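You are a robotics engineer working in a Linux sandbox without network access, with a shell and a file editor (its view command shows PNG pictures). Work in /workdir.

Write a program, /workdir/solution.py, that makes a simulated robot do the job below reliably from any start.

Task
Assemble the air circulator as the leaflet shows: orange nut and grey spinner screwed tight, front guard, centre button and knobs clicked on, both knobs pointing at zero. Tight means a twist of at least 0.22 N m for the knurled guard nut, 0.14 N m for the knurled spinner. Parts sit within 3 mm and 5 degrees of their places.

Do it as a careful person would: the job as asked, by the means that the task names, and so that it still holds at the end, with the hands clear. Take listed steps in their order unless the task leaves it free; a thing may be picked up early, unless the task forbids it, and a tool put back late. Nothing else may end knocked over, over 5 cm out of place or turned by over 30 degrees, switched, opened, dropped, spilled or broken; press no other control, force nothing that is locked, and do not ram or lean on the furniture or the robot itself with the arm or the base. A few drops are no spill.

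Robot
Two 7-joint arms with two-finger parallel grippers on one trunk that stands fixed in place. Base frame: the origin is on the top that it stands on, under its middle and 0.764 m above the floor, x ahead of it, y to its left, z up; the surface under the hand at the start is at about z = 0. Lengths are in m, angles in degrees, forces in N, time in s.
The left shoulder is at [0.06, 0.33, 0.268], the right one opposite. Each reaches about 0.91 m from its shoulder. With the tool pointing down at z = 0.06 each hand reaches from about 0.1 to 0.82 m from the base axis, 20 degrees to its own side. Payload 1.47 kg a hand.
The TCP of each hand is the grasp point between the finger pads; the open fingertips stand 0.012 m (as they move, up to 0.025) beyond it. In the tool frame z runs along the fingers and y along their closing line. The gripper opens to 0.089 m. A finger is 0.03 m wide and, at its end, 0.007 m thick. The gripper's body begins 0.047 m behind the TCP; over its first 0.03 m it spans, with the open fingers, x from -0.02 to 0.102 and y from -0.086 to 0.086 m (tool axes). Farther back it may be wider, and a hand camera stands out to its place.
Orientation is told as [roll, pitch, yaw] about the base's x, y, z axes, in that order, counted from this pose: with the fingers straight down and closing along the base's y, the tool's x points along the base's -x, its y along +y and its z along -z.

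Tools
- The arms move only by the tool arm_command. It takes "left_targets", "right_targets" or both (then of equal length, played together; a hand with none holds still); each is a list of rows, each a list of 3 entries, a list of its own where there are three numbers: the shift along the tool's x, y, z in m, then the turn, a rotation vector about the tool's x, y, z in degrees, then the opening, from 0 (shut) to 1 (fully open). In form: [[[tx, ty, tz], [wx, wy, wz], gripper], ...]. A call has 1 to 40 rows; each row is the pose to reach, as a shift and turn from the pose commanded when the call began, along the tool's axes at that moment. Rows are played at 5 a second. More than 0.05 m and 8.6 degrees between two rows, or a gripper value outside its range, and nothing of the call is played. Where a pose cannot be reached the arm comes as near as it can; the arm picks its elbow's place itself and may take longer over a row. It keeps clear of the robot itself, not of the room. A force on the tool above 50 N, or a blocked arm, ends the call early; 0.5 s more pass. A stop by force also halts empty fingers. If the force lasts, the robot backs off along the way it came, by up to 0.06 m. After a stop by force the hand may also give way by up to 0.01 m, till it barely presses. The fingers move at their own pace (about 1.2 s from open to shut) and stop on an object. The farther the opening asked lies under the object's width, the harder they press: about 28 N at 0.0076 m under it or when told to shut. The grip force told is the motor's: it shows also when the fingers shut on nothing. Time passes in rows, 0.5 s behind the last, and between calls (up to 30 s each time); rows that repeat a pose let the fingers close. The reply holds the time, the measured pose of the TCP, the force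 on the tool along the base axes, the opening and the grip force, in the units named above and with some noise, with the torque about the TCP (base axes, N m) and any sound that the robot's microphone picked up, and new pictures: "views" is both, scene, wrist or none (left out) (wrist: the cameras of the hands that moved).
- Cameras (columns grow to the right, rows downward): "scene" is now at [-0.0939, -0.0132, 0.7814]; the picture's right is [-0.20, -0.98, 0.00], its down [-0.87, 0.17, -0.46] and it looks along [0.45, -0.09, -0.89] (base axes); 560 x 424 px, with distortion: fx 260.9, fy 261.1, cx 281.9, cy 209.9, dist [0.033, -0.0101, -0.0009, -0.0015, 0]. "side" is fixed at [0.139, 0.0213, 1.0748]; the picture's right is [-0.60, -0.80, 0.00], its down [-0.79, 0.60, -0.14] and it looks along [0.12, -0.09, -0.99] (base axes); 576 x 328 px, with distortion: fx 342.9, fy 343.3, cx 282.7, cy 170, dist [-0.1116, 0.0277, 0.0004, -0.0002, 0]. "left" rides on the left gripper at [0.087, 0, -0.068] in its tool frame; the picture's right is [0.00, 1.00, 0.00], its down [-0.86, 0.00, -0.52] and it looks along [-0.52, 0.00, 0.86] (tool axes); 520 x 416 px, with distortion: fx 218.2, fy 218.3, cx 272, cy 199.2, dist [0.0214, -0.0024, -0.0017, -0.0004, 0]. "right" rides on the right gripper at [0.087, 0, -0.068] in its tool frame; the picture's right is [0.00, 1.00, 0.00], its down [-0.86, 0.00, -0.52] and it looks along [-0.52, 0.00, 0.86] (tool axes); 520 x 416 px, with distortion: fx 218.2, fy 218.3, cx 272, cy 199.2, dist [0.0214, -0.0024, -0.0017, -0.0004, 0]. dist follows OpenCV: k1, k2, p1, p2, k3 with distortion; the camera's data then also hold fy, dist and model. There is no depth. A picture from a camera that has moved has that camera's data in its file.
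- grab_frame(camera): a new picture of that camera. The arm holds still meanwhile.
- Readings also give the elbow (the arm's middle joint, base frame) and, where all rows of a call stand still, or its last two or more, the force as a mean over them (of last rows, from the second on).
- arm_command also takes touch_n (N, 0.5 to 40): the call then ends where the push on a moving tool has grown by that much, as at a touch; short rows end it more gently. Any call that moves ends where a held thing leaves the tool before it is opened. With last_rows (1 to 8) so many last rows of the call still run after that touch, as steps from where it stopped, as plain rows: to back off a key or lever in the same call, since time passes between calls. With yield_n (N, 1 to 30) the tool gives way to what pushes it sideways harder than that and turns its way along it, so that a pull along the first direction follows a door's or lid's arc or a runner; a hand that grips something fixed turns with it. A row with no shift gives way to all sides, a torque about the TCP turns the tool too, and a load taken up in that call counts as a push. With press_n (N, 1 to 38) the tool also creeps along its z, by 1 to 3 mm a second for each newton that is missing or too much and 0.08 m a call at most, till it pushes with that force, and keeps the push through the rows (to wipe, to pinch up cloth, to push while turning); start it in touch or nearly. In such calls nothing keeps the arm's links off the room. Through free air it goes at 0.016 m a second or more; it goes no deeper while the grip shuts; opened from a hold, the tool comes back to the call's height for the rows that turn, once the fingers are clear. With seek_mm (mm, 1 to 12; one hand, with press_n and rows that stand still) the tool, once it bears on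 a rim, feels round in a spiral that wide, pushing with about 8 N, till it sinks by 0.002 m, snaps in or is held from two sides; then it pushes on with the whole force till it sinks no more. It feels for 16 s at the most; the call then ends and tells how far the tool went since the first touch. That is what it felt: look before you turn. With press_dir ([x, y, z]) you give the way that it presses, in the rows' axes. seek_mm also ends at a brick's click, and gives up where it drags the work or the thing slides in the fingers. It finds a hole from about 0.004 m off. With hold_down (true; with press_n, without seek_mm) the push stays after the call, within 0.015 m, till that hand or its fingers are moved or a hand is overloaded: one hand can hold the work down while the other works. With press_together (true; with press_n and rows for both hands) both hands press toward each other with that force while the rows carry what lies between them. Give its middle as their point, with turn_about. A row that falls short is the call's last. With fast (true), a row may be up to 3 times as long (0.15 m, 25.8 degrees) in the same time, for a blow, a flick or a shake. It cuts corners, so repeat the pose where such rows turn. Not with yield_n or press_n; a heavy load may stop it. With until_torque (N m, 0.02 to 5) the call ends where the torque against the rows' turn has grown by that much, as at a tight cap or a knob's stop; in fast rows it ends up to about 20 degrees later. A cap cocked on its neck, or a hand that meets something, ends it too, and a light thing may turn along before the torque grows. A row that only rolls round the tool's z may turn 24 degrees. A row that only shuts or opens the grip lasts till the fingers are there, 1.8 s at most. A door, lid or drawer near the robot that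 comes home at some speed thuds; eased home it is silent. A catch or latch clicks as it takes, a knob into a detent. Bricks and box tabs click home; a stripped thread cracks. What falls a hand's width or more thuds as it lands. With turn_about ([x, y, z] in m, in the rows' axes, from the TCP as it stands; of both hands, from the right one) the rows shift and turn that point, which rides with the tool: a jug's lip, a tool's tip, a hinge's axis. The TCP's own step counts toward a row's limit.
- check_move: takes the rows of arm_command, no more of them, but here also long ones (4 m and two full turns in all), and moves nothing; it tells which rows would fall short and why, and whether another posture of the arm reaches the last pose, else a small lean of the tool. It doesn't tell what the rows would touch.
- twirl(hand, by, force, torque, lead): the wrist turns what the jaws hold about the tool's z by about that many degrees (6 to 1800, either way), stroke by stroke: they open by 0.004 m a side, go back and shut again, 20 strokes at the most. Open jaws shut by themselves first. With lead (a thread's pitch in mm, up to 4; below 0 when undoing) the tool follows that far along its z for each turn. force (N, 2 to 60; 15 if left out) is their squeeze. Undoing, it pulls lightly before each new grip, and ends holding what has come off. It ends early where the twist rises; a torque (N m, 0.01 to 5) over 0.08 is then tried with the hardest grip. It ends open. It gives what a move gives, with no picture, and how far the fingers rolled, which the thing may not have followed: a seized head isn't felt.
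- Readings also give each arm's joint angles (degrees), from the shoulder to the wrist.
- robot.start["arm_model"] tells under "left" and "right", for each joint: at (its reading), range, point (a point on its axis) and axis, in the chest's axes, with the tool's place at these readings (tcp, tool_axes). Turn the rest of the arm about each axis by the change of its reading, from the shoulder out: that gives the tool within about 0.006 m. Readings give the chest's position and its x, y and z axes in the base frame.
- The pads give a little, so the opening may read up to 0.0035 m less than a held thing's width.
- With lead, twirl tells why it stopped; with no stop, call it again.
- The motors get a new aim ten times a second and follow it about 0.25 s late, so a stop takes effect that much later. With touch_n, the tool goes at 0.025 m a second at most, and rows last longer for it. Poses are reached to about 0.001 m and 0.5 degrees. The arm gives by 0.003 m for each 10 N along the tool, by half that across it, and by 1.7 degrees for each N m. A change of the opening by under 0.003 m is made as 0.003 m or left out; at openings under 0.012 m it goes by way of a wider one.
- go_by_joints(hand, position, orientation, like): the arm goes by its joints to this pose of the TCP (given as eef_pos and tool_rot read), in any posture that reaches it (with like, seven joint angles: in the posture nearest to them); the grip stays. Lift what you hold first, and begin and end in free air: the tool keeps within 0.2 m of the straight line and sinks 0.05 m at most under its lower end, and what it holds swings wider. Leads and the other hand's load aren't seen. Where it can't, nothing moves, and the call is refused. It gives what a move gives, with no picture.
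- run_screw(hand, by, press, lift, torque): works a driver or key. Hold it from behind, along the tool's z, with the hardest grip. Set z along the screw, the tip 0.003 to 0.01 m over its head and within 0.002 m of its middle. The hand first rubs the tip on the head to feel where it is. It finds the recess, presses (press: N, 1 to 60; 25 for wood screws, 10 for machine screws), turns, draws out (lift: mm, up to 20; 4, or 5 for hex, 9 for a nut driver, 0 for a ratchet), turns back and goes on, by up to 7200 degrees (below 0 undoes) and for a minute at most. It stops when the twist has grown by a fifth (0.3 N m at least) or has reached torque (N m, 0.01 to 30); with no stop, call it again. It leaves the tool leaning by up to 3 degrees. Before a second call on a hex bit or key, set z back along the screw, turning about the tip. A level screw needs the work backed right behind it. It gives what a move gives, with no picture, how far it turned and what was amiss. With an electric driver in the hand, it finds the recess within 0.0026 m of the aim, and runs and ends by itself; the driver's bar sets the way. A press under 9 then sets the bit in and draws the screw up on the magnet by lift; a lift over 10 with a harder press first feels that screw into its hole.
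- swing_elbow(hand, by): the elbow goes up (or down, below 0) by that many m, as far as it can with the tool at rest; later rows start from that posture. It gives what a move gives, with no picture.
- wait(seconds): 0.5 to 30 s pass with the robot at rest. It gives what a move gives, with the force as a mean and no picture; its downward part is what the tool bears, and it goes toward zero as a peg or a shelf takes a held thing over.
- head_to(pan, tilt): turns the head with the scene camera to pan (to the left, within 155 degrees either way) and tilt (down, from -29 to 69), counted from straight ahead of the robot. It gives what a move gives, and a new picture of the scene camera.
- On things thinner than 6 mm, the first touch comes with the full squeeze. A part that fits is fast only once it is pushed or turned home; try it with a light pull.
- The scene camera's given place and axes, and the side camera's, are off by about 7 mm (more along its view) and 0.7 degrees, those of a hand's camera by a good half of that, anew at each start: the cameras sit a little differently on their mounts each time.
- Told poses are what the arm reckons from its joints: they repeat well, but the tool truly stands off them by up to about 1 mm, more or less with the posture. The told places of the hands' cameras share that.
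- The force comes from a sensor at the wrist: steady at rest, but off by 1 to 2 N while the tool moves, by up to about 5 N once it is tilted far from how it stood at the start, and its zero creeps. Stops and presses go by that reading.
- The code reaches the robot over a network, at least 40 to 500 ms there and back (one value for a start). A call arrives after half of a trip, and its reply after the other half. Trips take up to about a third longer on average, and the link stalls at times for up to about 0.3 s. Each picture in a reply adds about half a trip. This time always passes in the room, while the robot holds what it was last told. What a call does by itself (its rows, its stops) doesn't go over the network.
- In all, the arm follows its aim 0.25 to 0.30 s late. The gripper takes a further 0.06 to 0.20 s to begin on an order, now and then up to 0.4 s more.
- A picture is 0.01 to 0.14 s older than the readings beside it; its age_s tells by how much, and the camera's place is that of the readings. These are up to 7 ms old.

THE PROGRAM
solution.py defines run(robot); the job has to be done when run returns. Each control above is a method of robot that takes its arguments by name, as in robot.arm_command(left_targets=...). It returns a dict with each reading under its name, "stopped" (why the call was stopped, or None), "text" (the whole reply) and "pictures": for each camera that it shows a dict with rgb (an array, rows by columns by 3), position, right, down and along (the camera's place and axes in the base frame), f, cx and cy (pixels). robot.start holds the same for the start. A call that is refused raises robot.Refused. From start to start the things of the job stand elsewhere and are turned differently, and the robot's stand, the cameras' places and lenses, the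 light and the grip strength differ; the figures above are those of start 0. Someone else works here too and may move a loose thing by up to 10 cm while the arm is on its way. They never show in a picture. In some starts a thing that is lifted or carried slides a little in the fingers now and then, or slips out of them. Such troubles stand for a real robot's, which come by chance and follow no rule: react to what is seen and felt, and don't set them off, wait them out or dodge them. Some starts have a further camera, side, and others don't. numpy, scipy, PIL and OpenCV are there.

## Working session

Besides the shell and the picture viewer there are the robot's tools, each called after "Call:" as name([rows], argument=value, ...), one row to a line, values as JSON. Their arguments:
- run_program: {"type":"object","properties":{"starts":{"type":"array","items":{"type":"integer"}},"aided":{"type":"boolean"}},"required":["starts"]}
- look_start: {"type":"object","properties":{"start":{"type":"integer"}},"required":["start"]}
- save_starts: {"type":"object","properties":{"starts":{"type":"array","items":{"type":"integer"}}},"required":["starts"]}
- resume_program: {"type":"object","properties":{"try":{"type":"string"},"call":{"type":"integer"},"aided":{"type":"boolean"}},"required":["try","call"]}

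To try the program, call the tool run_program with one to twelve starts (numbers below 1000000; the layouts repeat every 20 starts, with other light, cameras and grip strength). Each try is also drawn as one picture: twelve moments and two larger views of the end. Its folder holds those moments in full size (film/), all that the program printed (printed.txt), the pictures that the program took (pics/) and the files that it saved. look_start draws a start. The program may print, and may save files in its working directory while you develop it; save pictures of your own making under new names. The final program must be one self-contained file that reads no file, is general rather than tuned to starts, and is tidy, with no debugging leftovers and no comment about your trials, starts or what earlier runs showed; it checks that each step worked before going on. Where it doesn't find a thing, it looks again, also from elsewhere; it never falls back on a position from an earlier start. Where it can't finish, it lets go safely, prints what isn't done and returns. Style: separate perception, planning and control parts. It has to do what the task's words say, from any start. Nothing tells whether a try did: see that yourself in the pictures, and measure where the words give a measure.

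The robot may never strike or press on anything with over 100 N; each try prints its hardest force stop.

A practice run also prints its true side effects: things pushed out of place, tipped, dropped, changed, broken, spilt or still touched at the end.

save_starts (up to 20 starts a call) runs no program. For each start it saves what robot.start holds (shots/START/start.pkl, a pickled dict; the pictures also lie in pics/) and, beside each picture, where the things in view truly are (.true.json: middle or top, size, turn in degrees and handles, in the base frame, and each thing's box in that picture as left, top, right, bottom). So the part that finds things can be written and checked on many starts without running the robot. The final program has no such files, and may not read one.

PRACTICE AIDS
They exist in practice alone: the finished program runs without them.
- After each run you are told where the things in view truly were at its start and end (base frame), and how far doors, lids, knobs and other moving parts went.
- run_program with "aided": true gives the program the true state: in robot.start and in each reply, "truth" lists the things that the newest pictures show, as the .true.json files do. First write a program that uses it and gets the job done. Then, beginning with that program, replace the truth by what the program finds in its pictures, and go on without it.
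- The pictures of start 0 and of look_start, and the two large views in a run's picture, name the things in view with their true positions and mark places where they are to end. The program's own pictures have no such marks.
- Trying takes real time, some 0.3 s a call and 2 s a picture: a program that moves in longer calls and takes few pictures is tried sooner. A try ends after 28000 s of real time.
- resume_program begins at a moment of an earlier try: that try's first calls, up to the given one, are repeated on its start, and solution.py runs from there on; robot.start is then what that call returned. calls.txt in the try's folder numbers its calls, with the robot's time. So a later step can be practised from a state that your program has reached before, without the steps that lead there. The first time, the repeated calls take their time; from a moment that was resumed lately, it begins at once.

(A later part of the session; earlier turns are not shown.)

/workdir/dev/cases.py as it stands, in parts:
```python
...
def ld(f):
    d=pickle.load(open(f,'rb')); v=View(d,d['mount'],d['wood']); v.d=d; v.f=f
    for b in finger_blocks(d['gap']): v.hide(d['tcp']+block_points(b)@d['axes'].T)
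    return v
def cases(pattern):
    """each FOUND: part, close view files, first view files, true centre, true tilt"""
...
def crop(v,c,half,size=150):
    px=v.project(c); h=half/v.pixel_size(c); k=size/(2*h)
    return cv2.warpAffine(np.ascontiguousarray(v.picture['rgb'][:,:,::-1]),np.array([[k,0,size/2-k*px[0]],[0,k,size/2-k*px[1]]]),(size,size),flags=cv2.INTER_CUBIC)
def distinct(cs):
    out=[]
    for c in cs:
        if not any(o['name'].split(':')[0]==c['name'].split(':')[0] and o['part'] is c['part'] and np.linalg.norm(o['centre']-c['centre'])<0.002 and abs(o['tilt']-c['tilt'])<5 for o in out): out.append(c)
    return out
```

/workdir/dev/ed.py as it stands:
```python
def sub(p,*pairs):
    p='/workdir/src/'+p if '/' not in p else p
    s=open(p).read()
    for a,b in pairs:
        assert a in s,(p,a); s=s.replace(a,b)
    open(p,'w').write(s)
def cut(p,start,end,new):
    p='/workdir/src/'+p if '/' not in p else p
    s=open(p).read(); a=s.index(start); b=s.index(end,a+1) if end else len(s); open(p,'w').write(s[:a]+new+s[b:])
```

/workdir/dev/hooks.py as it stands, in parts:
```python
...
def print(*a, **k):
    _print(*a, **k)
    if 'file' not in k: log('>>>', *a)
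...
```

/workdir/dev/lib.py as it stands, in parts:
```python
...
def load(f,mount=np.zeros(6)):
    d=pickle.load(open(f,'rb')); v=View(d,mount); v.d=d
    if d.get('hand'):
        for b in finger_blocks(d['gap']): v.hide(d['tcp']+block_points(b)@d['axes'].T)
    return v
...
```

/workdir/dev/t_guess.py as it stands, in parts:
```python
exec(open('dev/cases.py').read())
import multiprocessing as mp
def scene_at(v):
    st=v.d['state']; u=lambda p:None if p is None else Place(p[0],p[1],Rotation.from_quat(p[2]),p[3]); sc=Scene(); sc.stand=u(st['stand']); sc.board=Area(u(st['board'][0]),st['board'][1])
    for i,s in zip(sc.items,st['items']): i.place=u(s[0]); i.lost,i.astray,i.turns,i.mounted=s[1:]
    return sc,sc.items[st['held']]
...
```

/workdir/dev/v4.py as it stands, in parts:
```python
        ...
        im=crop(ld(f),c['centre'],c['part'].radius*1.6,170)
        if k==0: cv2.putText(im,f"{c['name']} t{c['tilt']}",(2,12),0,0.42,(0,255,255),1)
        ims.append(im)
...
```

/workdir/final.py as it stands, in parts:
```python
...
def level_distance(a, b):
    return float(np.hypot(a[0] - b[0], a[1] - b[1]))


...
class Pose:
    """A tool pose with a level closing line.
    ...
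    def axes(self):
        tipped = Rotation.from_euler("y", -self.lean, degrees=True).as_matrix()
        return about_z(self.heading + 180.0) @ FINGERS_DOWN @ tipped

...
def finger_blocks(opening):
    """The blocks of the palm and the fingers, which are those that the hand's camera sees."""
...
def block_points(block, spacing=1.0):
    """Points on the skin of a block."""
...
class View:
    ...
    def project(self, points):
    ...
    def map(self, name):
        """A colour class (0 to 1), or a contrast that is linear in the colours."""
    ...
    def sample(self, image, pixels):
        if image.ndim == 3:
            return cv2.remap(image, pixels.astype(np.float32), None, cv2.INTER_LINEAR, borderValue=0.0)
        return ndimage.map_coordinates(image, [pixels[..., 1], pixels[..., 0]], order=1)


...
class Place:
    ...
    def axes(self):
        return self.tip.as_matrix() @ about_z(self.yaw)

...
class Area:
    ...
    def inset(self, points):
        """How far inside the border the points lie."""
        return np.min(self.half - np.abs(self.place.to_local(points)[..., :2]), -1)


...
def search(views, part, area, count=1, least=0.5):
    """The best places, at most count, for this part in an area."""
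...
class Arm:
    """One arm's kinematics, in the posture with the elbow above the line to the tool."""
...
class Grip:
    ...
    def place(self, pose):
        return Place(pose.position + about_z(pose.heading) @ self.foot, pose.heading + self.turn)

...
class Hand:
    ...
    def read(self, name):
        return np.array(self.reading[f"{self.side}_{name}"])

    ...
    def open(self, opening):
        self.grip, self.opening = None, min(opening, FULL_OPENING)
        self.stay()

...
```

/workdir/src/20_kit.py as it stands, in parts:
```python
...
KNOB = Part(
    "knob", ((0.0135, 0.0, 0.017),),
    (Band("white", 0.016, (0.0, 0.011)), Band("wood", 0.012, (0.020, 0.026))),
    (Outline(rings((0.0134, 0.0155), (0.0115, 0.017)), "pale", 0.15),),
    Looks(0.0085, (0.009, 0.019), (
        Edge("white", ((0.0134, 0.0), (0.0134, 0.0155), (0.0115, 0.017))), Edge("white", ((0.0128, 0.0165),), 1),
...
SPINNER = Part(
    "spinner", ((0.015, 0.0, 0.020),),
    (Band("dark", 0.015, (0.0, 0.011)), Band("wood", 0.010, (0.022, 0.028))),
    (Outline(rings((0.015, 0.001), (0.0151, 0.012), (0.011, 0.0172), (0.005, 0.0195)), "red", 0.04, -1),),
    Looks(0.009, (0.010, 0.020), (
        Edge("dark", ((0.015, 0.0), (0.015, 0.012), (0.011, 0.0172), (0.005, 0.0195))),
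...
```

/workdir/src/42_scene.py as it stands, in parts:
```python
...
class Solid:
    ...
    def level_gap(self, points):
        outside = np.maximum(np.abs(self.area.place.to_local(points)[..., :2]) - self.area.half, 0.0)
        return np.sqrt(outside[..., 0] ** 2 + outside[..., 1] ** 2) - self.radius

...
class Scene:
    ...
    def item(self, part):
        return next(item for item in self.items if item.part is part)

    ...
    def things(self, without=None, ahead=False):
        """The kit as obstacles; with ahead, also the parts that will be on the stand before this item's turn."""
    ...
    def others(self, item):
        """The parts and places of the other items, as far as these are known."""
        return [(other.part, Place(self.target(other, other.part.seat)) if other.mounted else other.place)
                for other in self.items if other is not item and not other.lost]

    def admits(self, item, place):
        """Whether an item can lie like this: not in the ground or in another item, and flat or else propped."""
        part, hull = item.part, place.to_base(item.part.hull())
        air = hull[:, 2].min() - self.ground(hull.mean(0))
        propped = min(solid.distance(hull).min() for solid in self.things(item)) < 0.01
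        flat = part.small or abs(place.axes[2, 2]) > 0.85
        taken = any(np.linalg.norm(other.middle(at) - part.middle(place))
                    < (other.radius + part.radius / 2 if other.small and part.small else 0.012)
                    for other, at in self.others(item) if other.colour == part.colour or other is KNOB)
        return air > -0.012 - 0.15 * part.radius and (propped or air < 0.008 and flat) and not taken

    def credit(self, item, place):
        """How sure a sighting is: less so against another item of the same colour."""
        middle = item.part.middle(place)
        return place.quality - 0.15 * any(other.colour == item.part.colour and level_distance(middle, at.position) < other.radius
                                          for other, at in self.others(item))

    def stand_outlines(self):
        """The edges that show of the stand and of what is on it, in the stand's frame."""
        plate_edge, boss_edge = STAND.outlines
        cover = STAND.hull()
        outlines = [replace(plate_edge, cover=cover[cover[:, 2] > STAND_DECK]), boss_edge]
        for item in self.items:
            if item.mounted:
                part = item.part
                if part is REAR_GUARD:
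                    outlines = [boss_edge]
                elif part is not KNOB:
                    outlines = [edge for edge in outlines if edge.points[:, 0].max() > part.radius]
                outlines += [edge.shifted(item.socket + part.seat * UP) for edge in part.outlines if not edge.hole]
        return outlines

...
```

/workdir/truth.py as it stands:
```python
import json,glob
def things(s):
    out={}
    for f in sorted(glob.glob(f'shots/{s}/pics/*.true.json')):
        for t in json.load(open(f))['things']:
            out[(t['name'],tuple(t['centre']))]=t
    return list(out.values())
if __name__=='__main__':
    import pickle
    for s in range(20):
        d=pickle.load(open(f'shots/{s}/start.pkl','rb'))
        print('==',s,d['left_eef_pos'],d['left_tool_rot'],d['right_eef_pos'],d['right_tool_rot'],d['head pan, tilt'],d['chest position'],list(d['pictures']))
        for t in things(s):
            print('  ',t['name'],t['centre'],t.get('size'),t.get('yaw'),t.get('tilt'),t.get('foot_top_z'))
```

View /workdir/v/a.png

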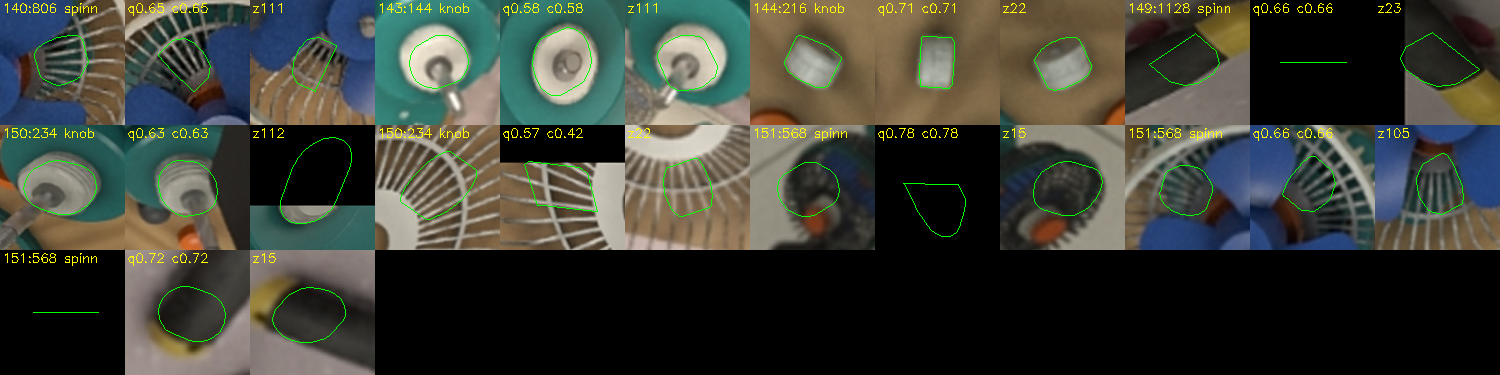

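```bash
cd /workdir && cat > /tmp/e5.py <<'EOF'
exec(open('dev/ed.py').read())
cut('42_scene.py','    def credit(','    def stand_outlines(','''    def credit(self, item, place):
        """How sure a sighting is: a small grey part is easily mistaken, except on the bare board."""
        part, middle = item.part, item.part.middle(place)
        bare = self.board.inset(middle) > 0.0 and min(solid.level_gap(middle) for solid in self.things(item)) > 0.0
        return place.quality - (0.15 if part in (KNOB, SPINNER) and not bare else 0.0)

''')
sub('42_scene.py',('''                    for other, at in self.others(item) if other.colour == part.colour or other is KNOB)
''','''                    for other, at in self.others(item) if other.colour == part.colour or other is KNOB)
        taken |= part is KNOB and level_distance(part.middle(place), self.stand.position) < 0.012
'''))
EOF
python /tmp/e5.py; cat fl.sh lg.sh; grep -n "" runs/051_start146/log.txt | sed -n '417,470p' | cut -c1-200
```

```text
# usage: fl.sh RUN START... : recovery events
R=$1; shift; for s in "$@"; do echo "== $s"; grep -nE "FOUND|>>>|RELOC" runs/${R}_start$s/log.txt | sed -E 's/ +/ /g; s/np.float64//; s/FOUND lost False//; s/array//; s/Mishap: the //; s/ open 0\.[0-9]+//; s/ toward -?[0-9]+//; s/\.0 / /g' | awk '/on purpose|slipped/{p=1} p' | grep -vE "has moved" | tail -n +${S:-1} | cut -c1-125 | head -${N:-16}; done
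# usage: lg.sh START [pattern] ; latest log of that start
D=$(ls -d runs/*_start$1 | sort | tail -1); echo $D
if [ -n "$2" ]; then grep -nE "$2" $D/log.txt | cut -c1-${3:-200}; else cut -c1-200 $D/log.txt; fi
417:        FOUND lost False astray True guard nut [ 0.3652 -0.1148  0.1089] tilt 2 toward -75 q0.86 err [-0.8  1.2  0.9] true tilt 0
418:        RELOC guard nut (np.float64(0.8), 'left lean 0.0 swing 0.0 tilt 0.0 open 0.062 pick 330 put 320 cost 2.7', array([0.442, 0.09 , 0.009]))
419: 540.4 r guard:park.travel.travel arm_co2  [ 0.3654 -0.1141  0.3   ] h-79.6 l0.1 F[ 0.4 -0.2 -0.6] Mz0.01 g0.0888 q3 3
420: 542.0 r guard:park.travel.travel go_by_  [ 0.417  -0.2279  0.3202] h-79.6 l0.2 F[ 0.   0.  -0.2] Mz0.0 g0.0888 q3 1
421: 544.2 r guard:park.travel.travel go_by_  [ 0.4284 -0.3497  0.34  ] h-79.5 l0.1 F[ 0.3  0.  -0.2] Mz0.0 g0.0888 q3 0
422: 545.6 r guard:park.travel.travel go_by_  [ 0.3986 -0.4699  0.3603] h-79.6 l0.2 F[ 0.3 -0.2 -0.1] Mz0.0 g0.0888 q3 -0
423: 547.1 r guard:park.travel.travel go_by_  [ 0.3326 -0.5717  0.3801] h-79.9 l0.1 F[ 0.3  0.  -0.4] Mz0.0 g0.0888 q3 -1
424: 549.4 r guard:park.travel.travel go_by_  [ 0.2372 -0.6453  0.3999] h-79.8 l-0.0 F[0.2 0.  0. ] Mz0.01 g0.0888 q3 0
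425: 550.8 r guard:park.travel.travel go_by_  [ 0.1226 -0.6841  0.4197] h-79.9 l0.0 F[ 0.1  0.  -0.4] Mz0.0 g0.0888 q3 -2
426: 552.6 l guard:retrieve.relocate.grasp arm_co1  [0.1221 0.6843 0.4199] h79.9 l-0.1 F[-0.2  0.1  0.1] Mz0.03 g0.062 q3 -2
427: 554.8 l guard:grasp.travel.travel go_by_  [0.2195 0.675  0.4071] h67.8 l-0.0 F[-0.6  0.3  0.4] Mz0.02 g0.062 q3 -1
428: 556.1 l guard:grasp.travel.travel go_by_  [0.3164 0.6362 0.3933] h55.3 l0.3 F[ 0.  -0.1 -0.2] Mz0.03 g0.062 q3 -1
429: 557.5 l guard:grasp.travel.travel go_by_  [0.4045 0.57   0.3809] h43.3 l0.4 F[-0.5  0.1 -0.1] Mz0.02 g0.062 q3 -0
430: 559.6 l guard:grasp.travel.travel go_by_  [0.4737 0.4808 0.3676] h31.0 l0.5 F[ 0.   0.4 -0.1] Mz0.02 g0.062 q3 7
431: 561.1 l guard:grasp.travel.travel go_by_  [0.5189 0.3693 0.3549] h18.6 l0.7 F[ 0.1 -0.1  0.2] Mz0.02 g0.062 q3 14
432: 563.5 l guard:grasp.travel.travel go_by_  [0.5335 0.2443 0.3412] h6.5 l0.8 F[-0.2  0.3  0.1] Mz0.03 g0.062 q3 22
433: 565.2 l guard:grasp.travel.travel go_by_  [0.5131 0.1156 0.3286] h-5.7 l1.2 F[0.1 0.1 0.3] Mz0.03 g0.062 q3 3
434: 566.5 l guard:grasp.travel.travel go_by_  [ 0.4571 -0.0088  0.3149] h-17.8 l1.4 F[-0.1 -0.2 -0.1] Mz0.02 g0.062 q3 2
435: 567.9 l guard:grasp.travel.travel go_by_  [ 0.3666 -0.1173  0.3017] h-30.1 l1.6 F[ 0.1 -0.2 -0.6] Mz0.01 g0.062 q3 3
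436: 569.3 l guard:grasp.travel.travel arm_co3  [ 0.3689 -0.115   0.228 ] h-30.0 l1.5 F[-0.3 -0.1  0.4] Mz0.01 g0.062 q3 3
437: 570.8 l guard:relocate.grasp.close_on arm_co3  [ 0.3669 -0.1154  0.1621] h-29.9 l1.6 F[-0.1 -0.4  0.6] Mz0.03 g0.0624 q3 4
438: 573.2 l guard:grasp.close_on.feel arm_co8  [ 0.3659 -0.1151  0.1345] h-29.9 l1.6 F[-0.2  0.2  1.4] Mz0.03 g0.062 q3 4 stopped in row 8 (left hand): the force on the tool changed by as much as was
439:>>> Mishap: the fingers came down on something at the guard nut.
440:        STATE 367
441: 575.0 r guard:retrieve.find.look_round arm_co1  [ 0.1224 -0.6841  0.4197] h-79.9 l-0.0 F[ 0.3 -0.1 -0.2] Mz0.01 g0.0888 q3 -2
442: 576.9 l guard:park.travel.travel arm_co5  [ 0.365  -0.1152  0.2998] h-30.1 l1.3 F[-0.4  0.5  0.2] Mz0.03 g0.062 q3 5
443: 579.0 l guard:park.travel.travel go_by_  [ 0.4543 -0.0092  0.3131] h-17.7 l1.1 F[ 0.   0.3 -0.1] Mz0.02 g0.062 q3 -2
444: 580.5 l guard:park.travel.travel go_by_  [0.5104 0.1143 0.3264] h-5.7 l0.9 F[ 0.2  0.2 -0.1] Mz0.02 g0.062 q3 -8
445: 582.0 l guard:park.travel.travel go_by_  [0.5311 0.243  0.3399] h6.7 l0.8 F[-0.2  0.3  0.3] Mz0.03 g0.062 q3 -14
446: 584.5 l guard:park.travel.travel go_by_  [0.5178 0.3676 0.3533] h18.6 l0.7 F[-0.3 -0.1  0.2] Mz0.02 g0.062 q3 -2
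447: 585.8 l guard:park.travel.travel go_by_  [0.4734 0.4797 0.3668] h31.3 l0.5 F[-0.2  0.5  0.1] Mz0.02 g0.062 q3 -1
448: 587.9 l guard:park.travel.travel go_by_  [0.4057 0.5686 0.38  ] h43.1 l0.4 F[-0.5  0.4 -0.1] Mz0.03 g0.062 q3 -2
449: 589.3 l guard:park.travel.travel go_by_  [0.3175 0.6358 0.3931] h55.6 l0.3 F[-0.5 -0.2 -0.1] Mz0.03 g0.062 q3 -2
450: 590.6 l guard:park.travel.travel go_by_  [0.2213 0.6736 0.4062] h67.8 l0.2 F[0.  0.4 0.1] Mz0.02 g0.062 q3 -1
451: 592.7 l guard:park.travel.travel go_by_  [0.1242 0.6849 0.4198] h80.2 l0.1 F[0.1 0.1 0.2] Mz0.03 g0.062 q3 -2
452: 594.2 r guard:look_round.travel.travel go_by_  [ 0.2369 -0.6453  0.4   ] h-41.5 l-0.0 F[-0.2  0.   0.3] Mz0.01 g0.0888 q3 -0
453: 596.5 r guard:look_round.travel.travel go_by_  [ 0.3313 -0.5722  0.3787] h-3.3 l0.1 F[ 0.2 -0.2 -0.2] Mz0.0 g0.0888 q3 -1
454: 597.9 r guard:look_round.travel.travel go_by_  [ 0.3985 -0.4698  0.359 ] h35.2 l0.3 F[ 0.2 -0.2 -0.1] Mz0.0 g0.0888 q3 1
455: 599.5 r guard:look_round.travel.travel go_by_  [ 0.4274 -0.3506  0.3382] h73.7 l0.3 F[ 0.3 -0.3 -0.2] Mz0.0 g0.0888 q3 -0
456: 601.7 r guard:look_round.travel.travel go_by_  [ 0.4173 -0.2278  0.3186] h111.8 l-0.2 F[ 0.3 -0.2 -0.3] Mz0.01 g0.0888 q3 -0
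457: 603.1 r guard:look_round.travel.travel go_by_  [ 0.3653 -0.1142  0.2976] h150.2 l0.1 F[ 0.2 -0.1  0. ] Mz0.0 g0.0888 q3 0
458: 605.2 r guard:look_round.travel.travel arm_co2  [ 0.3649 -0.1148  0.2531] h150.1 l0.0 F[ 0.1 -0.2 -0.2] Mz0.01 g0.0888 q3 0
459:       look 062_guard_look_round.pkl 
460: 607.8 r guard:look_round.travel.travel go_by_  [ 0.3648 -0.1143  0.2531] h92.7 l-0.0 F[ 0.1 -0.3 -0.3] Mz0.0 g0.0888 q3 2
461: 609.9 r guard:look_round.travel.travel go_by_  [ 0.3649 -0.1144  0.2529] h35.2 l0.1 F[ 0.2 -0.2 -0.2] Mz0.0 g0.0888 q3 2
462:       look 063_guard_look_round.pkl 
463: 612.5 r guard:look_round.travel.travel go_by_  [ 0.3648 -0.1147  0.2528] h-22.4 l0.2 F[ 0.  -0.2 -0.2] Mz0.01 g0.0888 q3 2
464: 614.7 r guard:look_round.travel.travel go_by_  [ 0.3648 -0.1145  0.2531] h-79.7 l0.1 F[ 0.2 -0.1 -0.2] Mz0.0 g0.0888 q3 2
465:       look 064_guard_look_round.pkl 
466:        EXAMINE guard nut [ 0.3649 -0.1227  0.1094] tilt 175 toward -105 q0.83 err [-1.1  1.3  1.4] true tilt 0
467:        EXAMINE guard nut [ 0.2595 -0.2483  0.0329] tilt 115 toward 33 q0.68 err [-106.5 -124.3  -75.1] true tilt 0
468:        EXAMINE guard nut [0.6054 0.0185 0.0273] tilt 45 toward 45 q0.80 err [239.4 142.5 -80.7] true tilt 0
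469:        EXAMINE guard nut [0.5682 0.0058 0.0635] tilt 43 toward 35 q0.77 err [202.2 129.8 -44.5] true tilt 0
470:        EXAMINE guard nut [ 0.3593 -0.1271  0.0963] tilt 151 toward -164 q0.56 err [ -6.7  -3.1 -11.7] true tilt 0
```

```bash
cd /workdir && for s in 145 148 150; do echo == $s; grep -nE "FOUND|RELOC|>>>|close_on.feel" runs/051_start$s/log.txt | cut -c1-170 | tail -14; done; python - <<'EOF'
exec(open('dev/cases.py').read())
cs=[c for c in distinct(cases('051_*')) if re.search('146:417|145:690|148:758|148:925|150:499',c['name'])]; ims=[]
for c in cs:
    for k,f in enumerate(c['close']):
        im=crop(ld(f),c['centre'],0.08,300)
        if k==0: cv2.putText(im,f"{c['name']} t{c['tilt']}",(2,12),0,0.42,(0,255,255),1)
        ims.append(im)
tile(ims,6,'v/a.png')
EOF
```

```text
== 145
770:>>> Mishap: the fingers came down on something at the spinner.
800:        FOUND lost False astray True spinner [ 0.3239 -0.0142  0.1278] tilt 99 toward 59 q0.65 err [ 0.9  3.8 -0.2] true tilt 69
801:        RELOC spinner (np.float64(18.5), 'left lean 0.0 swing 0.0 tilt 90.0 open 0.040 pick 70 put 350 cost 18.5', array([0.3146, 0.2906, 0.009 ]))
805:1131.2 l spinner:grasp.close_on.feel arm_co8  [ 0.3237 -0.0178  0.1686] h69.7 l9.4 F[-0.4  0.6  1.5] Mz0.01 g0.0392 q3 3 stopped in row 4 (left hand): the force on th
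806:>>> Mishap: the fingers came down on something at the spinner.
836:        FOUND lost False astray True spinner [ 0.3244 -0.0131  0.1286] tilt 93 toward 68 q0.65 err [1.4 4.9 0.6] true tilt 69
837:        RELOC spinner (np.float64(17.5), 'left lean 0.0 swing 0.0 tilt 90.0 open 0.040 pick 70 put 350 cost 17.5', array([0.3146, 0.2906, 0.009 ]))
841:1178.7 l spinner:grasp.close_on.feel arm_co8  [ 0.3254 -0.0103  0.1686] h70.0 l3.5 F[-0.2  0.2  1.3] Mz0.01 g0.0392 q3 7 stopped in row 4 (left hand): the force on th
842:>>> Mishap: the fingers came down on something at the spinner.
872:        FOUND lost False astray True spinner [ 0.3243 -0.0128  0.1276] tilt 92 toward 68 q0.66 err [ 1.3  5.2 -0.4] true tilt 69
873:        RELOC spinner (np.float64(17.5), 'left lean 0.0 swing 0.0 tilt 90.0 open 0.040 pick 70 put 350 cost 17.5', array([0.3146, 0.2906, 0.009 ]))
877:1226.0 l spinner:grasp.close_on.feel arm_co8  [ 0.3248 -0.012   0.1689] h69.8 l1.8 F[-0.1  0.3  1.4] Mz0.01 g0.0396 q3 5 stopped in row 4 (left hand): the force on th
878:>>> Mishap: the fingers came down on something at the spinner.
887:>>> Not done: the spinner is not mounted; the front guard is not mounted; the centre button is not mounted.
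== 148
970:>>> Mishap: the fingers came down on something at the spinner.
1001:        FOUND lost False astray True spinner [ 0.3769 -0.1105  0.1126] tilt 176 toward 58 q0.88 err [-0.1  1.5  0.6] true tilt 180
1002:        RELOC spinner (np.float64(9.6), 'right lean -57.0 swing 90.0 tilt 90.0 open 0.055 pick 40 put 330 cost 9.6', array([0.465, 0.041, 0.009]))
1007:1349.4 r spinner:grasp.close_on.feel arm_co8  [ 0.3988 -0.0929  0.1635] h40.1 l29.5 F[ 1.  -2.3 -0.7] Mz-0.09 g0.0551 q3 1 stopped in row 2 (right hand): the force o
1008:>>> Mishap: the fingers came down on something at the spinner.
1039:        FOUND lost False astray True spinner [ 0.3765 -0.1101  0.1131] tilt 177 toward 74 q0.87 err [-0.5  1.9  1.1] true tilt 180
1040:        RELOC spinner (np.float64(9.7), 'right lean -57.0 swing 90.0 tilt 90.0 open 0.055 pick 40 put 330 cost 9.7', array([0.465, 0.041, 0.009]))
1045:1394.3 r spinner:grasp.close_on.feel arm_co8  [ 0.399  -0.0924  0.1637] h40.0 l30.4 F[ 1.6 -3.3 -1.3] Mz-0.08 g0.0551 q3 2 stopped in row 2 (right hand): the force o
1046:>>> Mishap: the fingers came down on something at the spinner.
1077:        FOUND lost False astray True spinner [ 0.376  -0.1106  0.1127] tilt 176 toward 141 q0.87 err [-1.   1.4  0.7] true tilt 180
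1078:        RELOC spinner (np.float64(9.9), 'right lean -57.0 swing 90.0 tilt 90.0 open 0.055 pick 40 put 330 cost 9.9', array([0.465, 0.041, 0.009]))
1083:1440.3 r spinner:grasp.close_on.feel arm_co8  [ 0.4012 -0.0901  0.1628] h39.9 l33.8 F[ 1.8 -3.9 -1.3] Mz-0.11 g0.0551 q3 1 stopped in row 2 (right hand): the force o
1084:>>> Mishap: the fingers came down on something at the spinner.
1092:>>> Not done: the rotor is not mounted; the spinner is not mounted; the front guard is not mounted; the centre button is not mounted.
== 150
283: 356.1 r knob:grasp.close_on.feel arm_co8  [ 0.4145 -0.021   0.04  ] h90.0 l19.4 F[-0.5 -0.3 -0.8] Mz0.04 g0.0495 q3 -2
323:        FOUND lost False astray True knob [ 0.4124 -0.027   0.0259] tilt 94 toward 53 q0.60 err [-1.6 -0.   3.9] true tilt 84
324:        RELOC knob (np.float64(17.7), 'right lean 0.0 swing 0.0 tilt 90.0 open 0.050 pick 60 put 90 cost 17.7', array([ 0.4123, -0.0318,  0.009 ]))
329: 418.2 r knob:grasp.close_on.feel arm_co8  [ 0.4085 -0.0349  0.04  ] h60.0 l4.4 F[-0.5  0.  -0.2] Mz0.01 g0.0495 q3 -1
366:        FOUND lost False astray True knob [ 0.411  -0.0321  0.0251] tilt 93 toward -90 q0.65 err [-2.  -1.1  3.1] true tilt 84
367:        RELOC knob (np.float64(17.2), 'left lean 0.0 swing 0.0 tilt 90.0 open 0.050 pick 270 put 300 cost 17.2', array([0.2008, 0.0854, 0.009 ]))
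387: 501.2 l knob:grasp.close_on.feel arm_co8  [ 0.411  -0.0328  0.0391] h-90.0 l3.5 F[-0.2  0.   0.4] Mz0.0 g0.0502 q3 2
426:        FOUND lost False astray True knob [0.2038 0.0815 0.0258] tilt 91 toward -62 q0.64 err [ 1.8 -3.5  3.8] true tilt 84
427:        RELOC knob (np.float64(1.0), 'right lean -57.0 swing 90.0 tilt 0.0 open 0.050 pick 300 put 10 cost 4.2', array([0.29  , 0.1466, 0.009 ]))
445: 583.0 r knob:grasp.close_on.feel arm_co8  [0.2136 0.0643 0.0432] h-59.9 l33.7 F[-0.3 -0.1  1.3] Mz-0.03 g0.0502 q3 10
499:        FOUND lost False astray True knob [0.2947 0.1457 0.0187] tilt 179 toward -179 q0.90 err [ 0.7 -1.3  0.7] true tilt 180
500:        RELOC knob None
501:>>> Mishap: the knob is out of reach.
509:>>> Not done: the knob is not mounted; the knob is not mounted; the rear guard is not mounted; the guard nut is not mounted; the rotor is not mounted; the spinner is 
```

View /workdir/v/a.png

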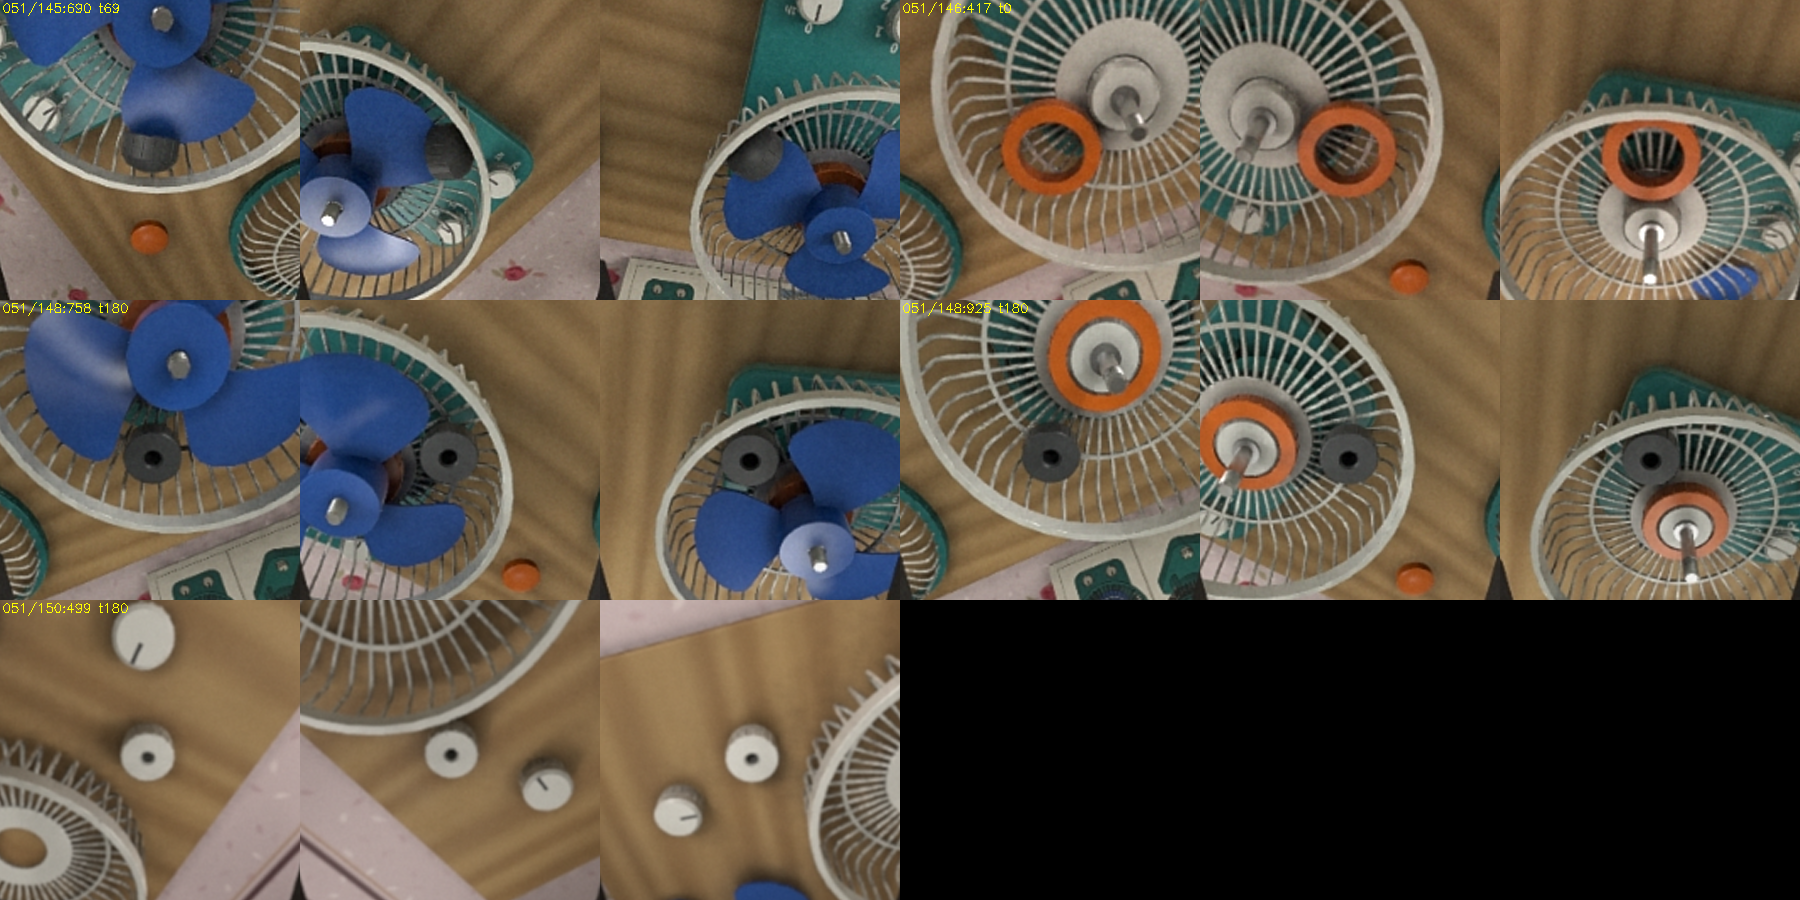

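```bash
cd /workdir && cat > /tmp/d.py <<'EOF'
exec(open('dev/t_guess.py').read().split("def one")[0])
cs={c['name'][4:]:c for c in cases('051_14[68]')}
for name in ('146:417','146:483','146:550','148:925'):
    c=cs[name]; v=ld(c['close'][0]); sc,it=scene_at(v); print(name,'d',level_distance(c['centre'],sc.stand.position), c['centre'], sc.stand.position*1e3)
v=ld(cs['146:417']['close'][0]); sc,it=scene_at(v)
p=Pose(np.array([0.3659,-0.1151,0.1345]),-29.9,1.6); pts=p.position+np.vstack([block_points(b) for b in finger_blocks(0.062)[1:]])@p.axes.T; l=pts-sc.stand.position-[0,0,0.09]
print(np.unique(np.c_[np.hypot(l[:,0],l[:,1]),l[:,2]].round(3)*1e3,axis=0)[np.unique(np.c_[np.hypot(l[:,0],l[:,1]),l[:,2]].round(3)*1e3,axis=0)[:,1]<50])
# photo-consistency of the spokes: surface of revolution
for name in ('146:417','148:925'):
  vs=[ld(f) for f in cs[name]['close']+cs[name]['first']]; sc,it=scene_at(vs[0])
  ang=np.radians(np.arange(0,360,0.25)); out=[]
  for th in np.arange(-90,25,8):
    o=np.array([0.05,0.03]); best=[]
    for s in np.arange(0.02,0.045,0.0005):
        r,z=o+s*np.array([np.cos(np.radians(th)),np.sin(np.radians(th))])
        P3=sc.stand.position+np.c_[r*np.cos(ang),r*np.sin(ang),0*ang+0.09+z]
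        a=[v.sample(v.map('pale'),v.project(P3)) for v in vs]; a=[x-ndimage.gaussian_filter1d(x,12,mode='wrap') for x in a]
        best.append((np.sum(np.sum(a,0)**2-np.sum(np.square(a),0)),r,z))
    out.append(tuple((np.array(max(best)[1:])*1e3).round(1).tolist()))
  print(out)
EOF
python /tmp/d.py
```

```text
Traceback (most recent call last):
  File "/tmp/d.py", line 4, in <module>
    c=cs[name]; v=ld(c['close'][0]); sc,it=scene_at(v); print(name,'d',level_distance(c['centre'],sc.stand.position), c['centre'], sc.stand.position*1e3)
      ~~^^^^^^
KeyError: '146:417'
```

```bash
cd /workdir && sed -i "s/cases('051_14\[68\]')/cases('051_*14[68]')/" /tmp/d.py && python /tmp/d.py
```

```text
146:417 d 0.04792766821680308 [ 0.37 -0.12  0.11] [356.33 -69.06   9.  ]
146:483 d 0.05578658847923595 [ 0.37 -0.12  0.11] [356.33 -69.06   9.  ]
146:550 d 0.028956643035913072 [ 0.37 -0.09  0.11] [356.33 -69.06   9.  ]
148:925 d 0.06635049088020052 [ 0.38 -0.11  0.11] [323.83 -72.3    9.  ]
[[16. 16.]
 [16. 46.]
 [18. 46.]
 [46. 15.]
 [48. 45.]
 [68. 16.]
 [68. 46.]
 [75. 16.]
 [80. 15.]
 [81. 45.]
 [81. 46.]
 [86. 15.]
 [92. 45.]]
[(50.0, 3.0), (53.8, 2.8), (61.3, -9.4), (62.0, 3.1), (67.0, 2.9), (72.5, 3.2), (77.1, 5.6), (68.2, 17.7), (81.0, 14.9), (80.9, 20.0), (80.5, 24.6), (80.5, 28.9), (74.9, 32.6), (74.7, 36.2), (75.0, 40.1)]
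[(50.0, 3.0), (53.8, 2.8), (57.9, 2.6), (62.2, 2.6), (67.0, 2.9), (72.8, 2.8), (79.4, 3.6), (86.9, 5.1), (79.2, 15.8), (88.0, 17.6), (75.1, 25.6), (71.5, 29.2), (73.4, 32.5), (70.4, 35.1), (71.3, 38.6)]
```

```bash
cd /workdir && cat dev/t_plan.py dev/t_plan2.py; python - <<'EOF'
exec(open('dev/lib.py').read())
st=pickle.load(open('shots/0/start.pkl','rb')); a=Arm(st,'left'); print(a.points*1e3, a.tcp*1e3, st['left_elbow'], a.limits)
EOF
```

```text
exec(open('dev/lib.py').read())
from truth import things
def scene_of(s):
    T=things(s); sc=Scene(); g=lambda k:[t for t in T if k in t['name']]
    b=(g('kit board') or [dict(centre=np.array(g('motor')[0]['centre'])+[0.023,0,0],yaw=-90)])[0]; sc.board=Area(Place(at_height(b['centre'],BOARD_TOP),b['yaw']+90),np.array([0.17,0.38]))
    t=g('motor')[0]; sc.stand=Place(at_height(np.array(t['centre'])+0.038*unit(t['yaw']+90),BOARD_TOP),t['yaw']+90)
    kn=sorted(g('knob'),key=lambda t:-t['centre'][1])
    nominal={'knob':(-.09,-.29),'front guard':(.065,-.27),'centre button':(-.09,-.2),'spinner':(-.085,-.125),'guard nut':(.01,-.125)}
    for i,it in enumerate(sc.items):
        c=kn[i:i+1] if i<2 else g(KEY[it.part.name])
        it.place=Place(at_height(c[0]['centre'],BOARD_TOP),c[0]['yaw']+90) if c else Place(sc.board.place.to_base(np.r_[nominal[it.part.name],0]))
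    return sc
def fmt(p,it,goal):
    a=p.arm; return f"{it.part.name[:3]}:{a.side[0]}{p.grip.lean:+.0f}/{a.roll(p.grip.pose(it.place.position,p.pick_heading)):.0f},{a.roll(p.grip.pose(goal,p.put_heading)):.0f}/{p.cost:.1f}".replace('+0','')
if __name__=='__main__':
  for s in map(int,sys.argv[1:]) if len(sys.argv)>1 else range(20):
    st=pickle.load(open(f'shots/{s}/start.pkl','rb')); sc=scene_of(s); P=Planner([Arm(st,'left'),Arm(st,'right')],sc); out=[]; t0=time.time()
    def prepare(it):
        for k in range(2):
            p=P.mounting(it)
            if p is not None and p.cost<2.5: return p
            r=P.relocation(it)
            if r is None: out.append('NO-RELOC'); return p
            if p is not None and r[0]>p.cost-0.7: return p
            out.append('['+fmt(r[1],it,r[2])+str(np.round(sc.board.place.to_local(r[2])[:2]*1e3).astype(int))+']')
            it.place=Place(r[2],it.place.yaw+r[1].put_heading-r[1].pick_heading)
        return P.mounting(it)
    for it in sc.items:
        if it.part is REAR_GUARD:
            for later in sc.items[3:]: prepare(later)
        p=prepare(it); out.append('NONE '+it.part.name if p is None else fmt(p,it,sc.target(it,0))); it.mounted=True
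    print(s,'%.0fs'%(time.time()-t0),' '.join(out),flush=True)
import sys; A=sys.argv[1:]; sys.argv=sys.argv[:1]
src=open('dev/t_plan.py').read().split("if __name__")[0]; exec(src)
def lying(part,xy,tilt,b,sc):
    tip=tipping(tilt,b); mid=at_height(xy,sc.ground(at_height(xy,0))+part.half_height(tilt))
    return Place(mid-tip.apply(part.height/2*UP),tip=tip)
rng=np.random.default_rng(int(A[0]))
for n in range(int(A[1])):
    s=int(rng.integers(20)); st=pickle.load(open(f'shots/{s}/start.pkl','rb')); sc=scene_of(s); P=Planner([Arm(st,'left'),Arm(st,'right')],sc)
    k=int(rng.choice([0,5,5,7,7])); it=sc.items[k]
    for j in sc.items[:k]: j.mounted=True
    while True:
        xy=sc.stand.position+rng.uniform(0.07,0.25)*unit(rng.uniform(0,360))
        if min(so.distance(at_height(xy,sc.ground(xy)+0.01)) for so in sc.solids(it))>it.part.radius*0.7 and xy[0]>0.15: break
    tilt=float(rng.choice([90,180])); it.place=lying(it.part,xy,tilt,rng.uniform(0,360),sc); it.astray=True
    out=f'{s} {it.part.name[:7]} t{tilt:.0f} at {sc.stand.to_local(xy)[:2]*1e3//1}'; t0=time.time()
    for step in range(5):
        r=P.relocation(it)
        if r is None: out+=' NONE'; break
        c,p,spot=r; g=p.grip; pick=g.pose_on(it.place,p.pick_heading); put=g.pose(spot,p.put_heading)
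        low=lambda pose:(pose.position[2]+(hand_points(it.part.width)@pose.axes[2]).min())*1e3
        out+=f' | {p.arm.side[0]} {pick.lean:.0f}>{put.lean:.0f} t{g.tilt:.0f} c{p.cost:.1f} low {low(pick)-sc.ground(it.middle)*1e3:.1f},{low(put)-9:.1f} d{level_distance(spot,it.middle):.2f}'
        if not g.tilt: break
        it.place=lying(it.part,spot,g.tilt,p.put_heading,sc)
    print(out,'%.0fs'%(time.time()-t0),flush=True)
[[ 59.97 329.89 267.9 ]
 [ 59.97 329.89 267.9 ]
 [ 67.06 323.19 560.8 ]
 [102.56 284.48 559.  ]
 [339.41  25.53 571.7 ]
 [339.41  25.53 571.7 ]
 [390.49 -30.48 474.6 ]] [390.29 -30.28 324.8 ] [0.103, 0.2851, 0.559] [[-175.  175.]
 [-116.  118.]
 [-175.  175.]
 [  -3.  181.]
 [-175.  175.]
 [  10.  178.]
 [-175.  175.]]
```

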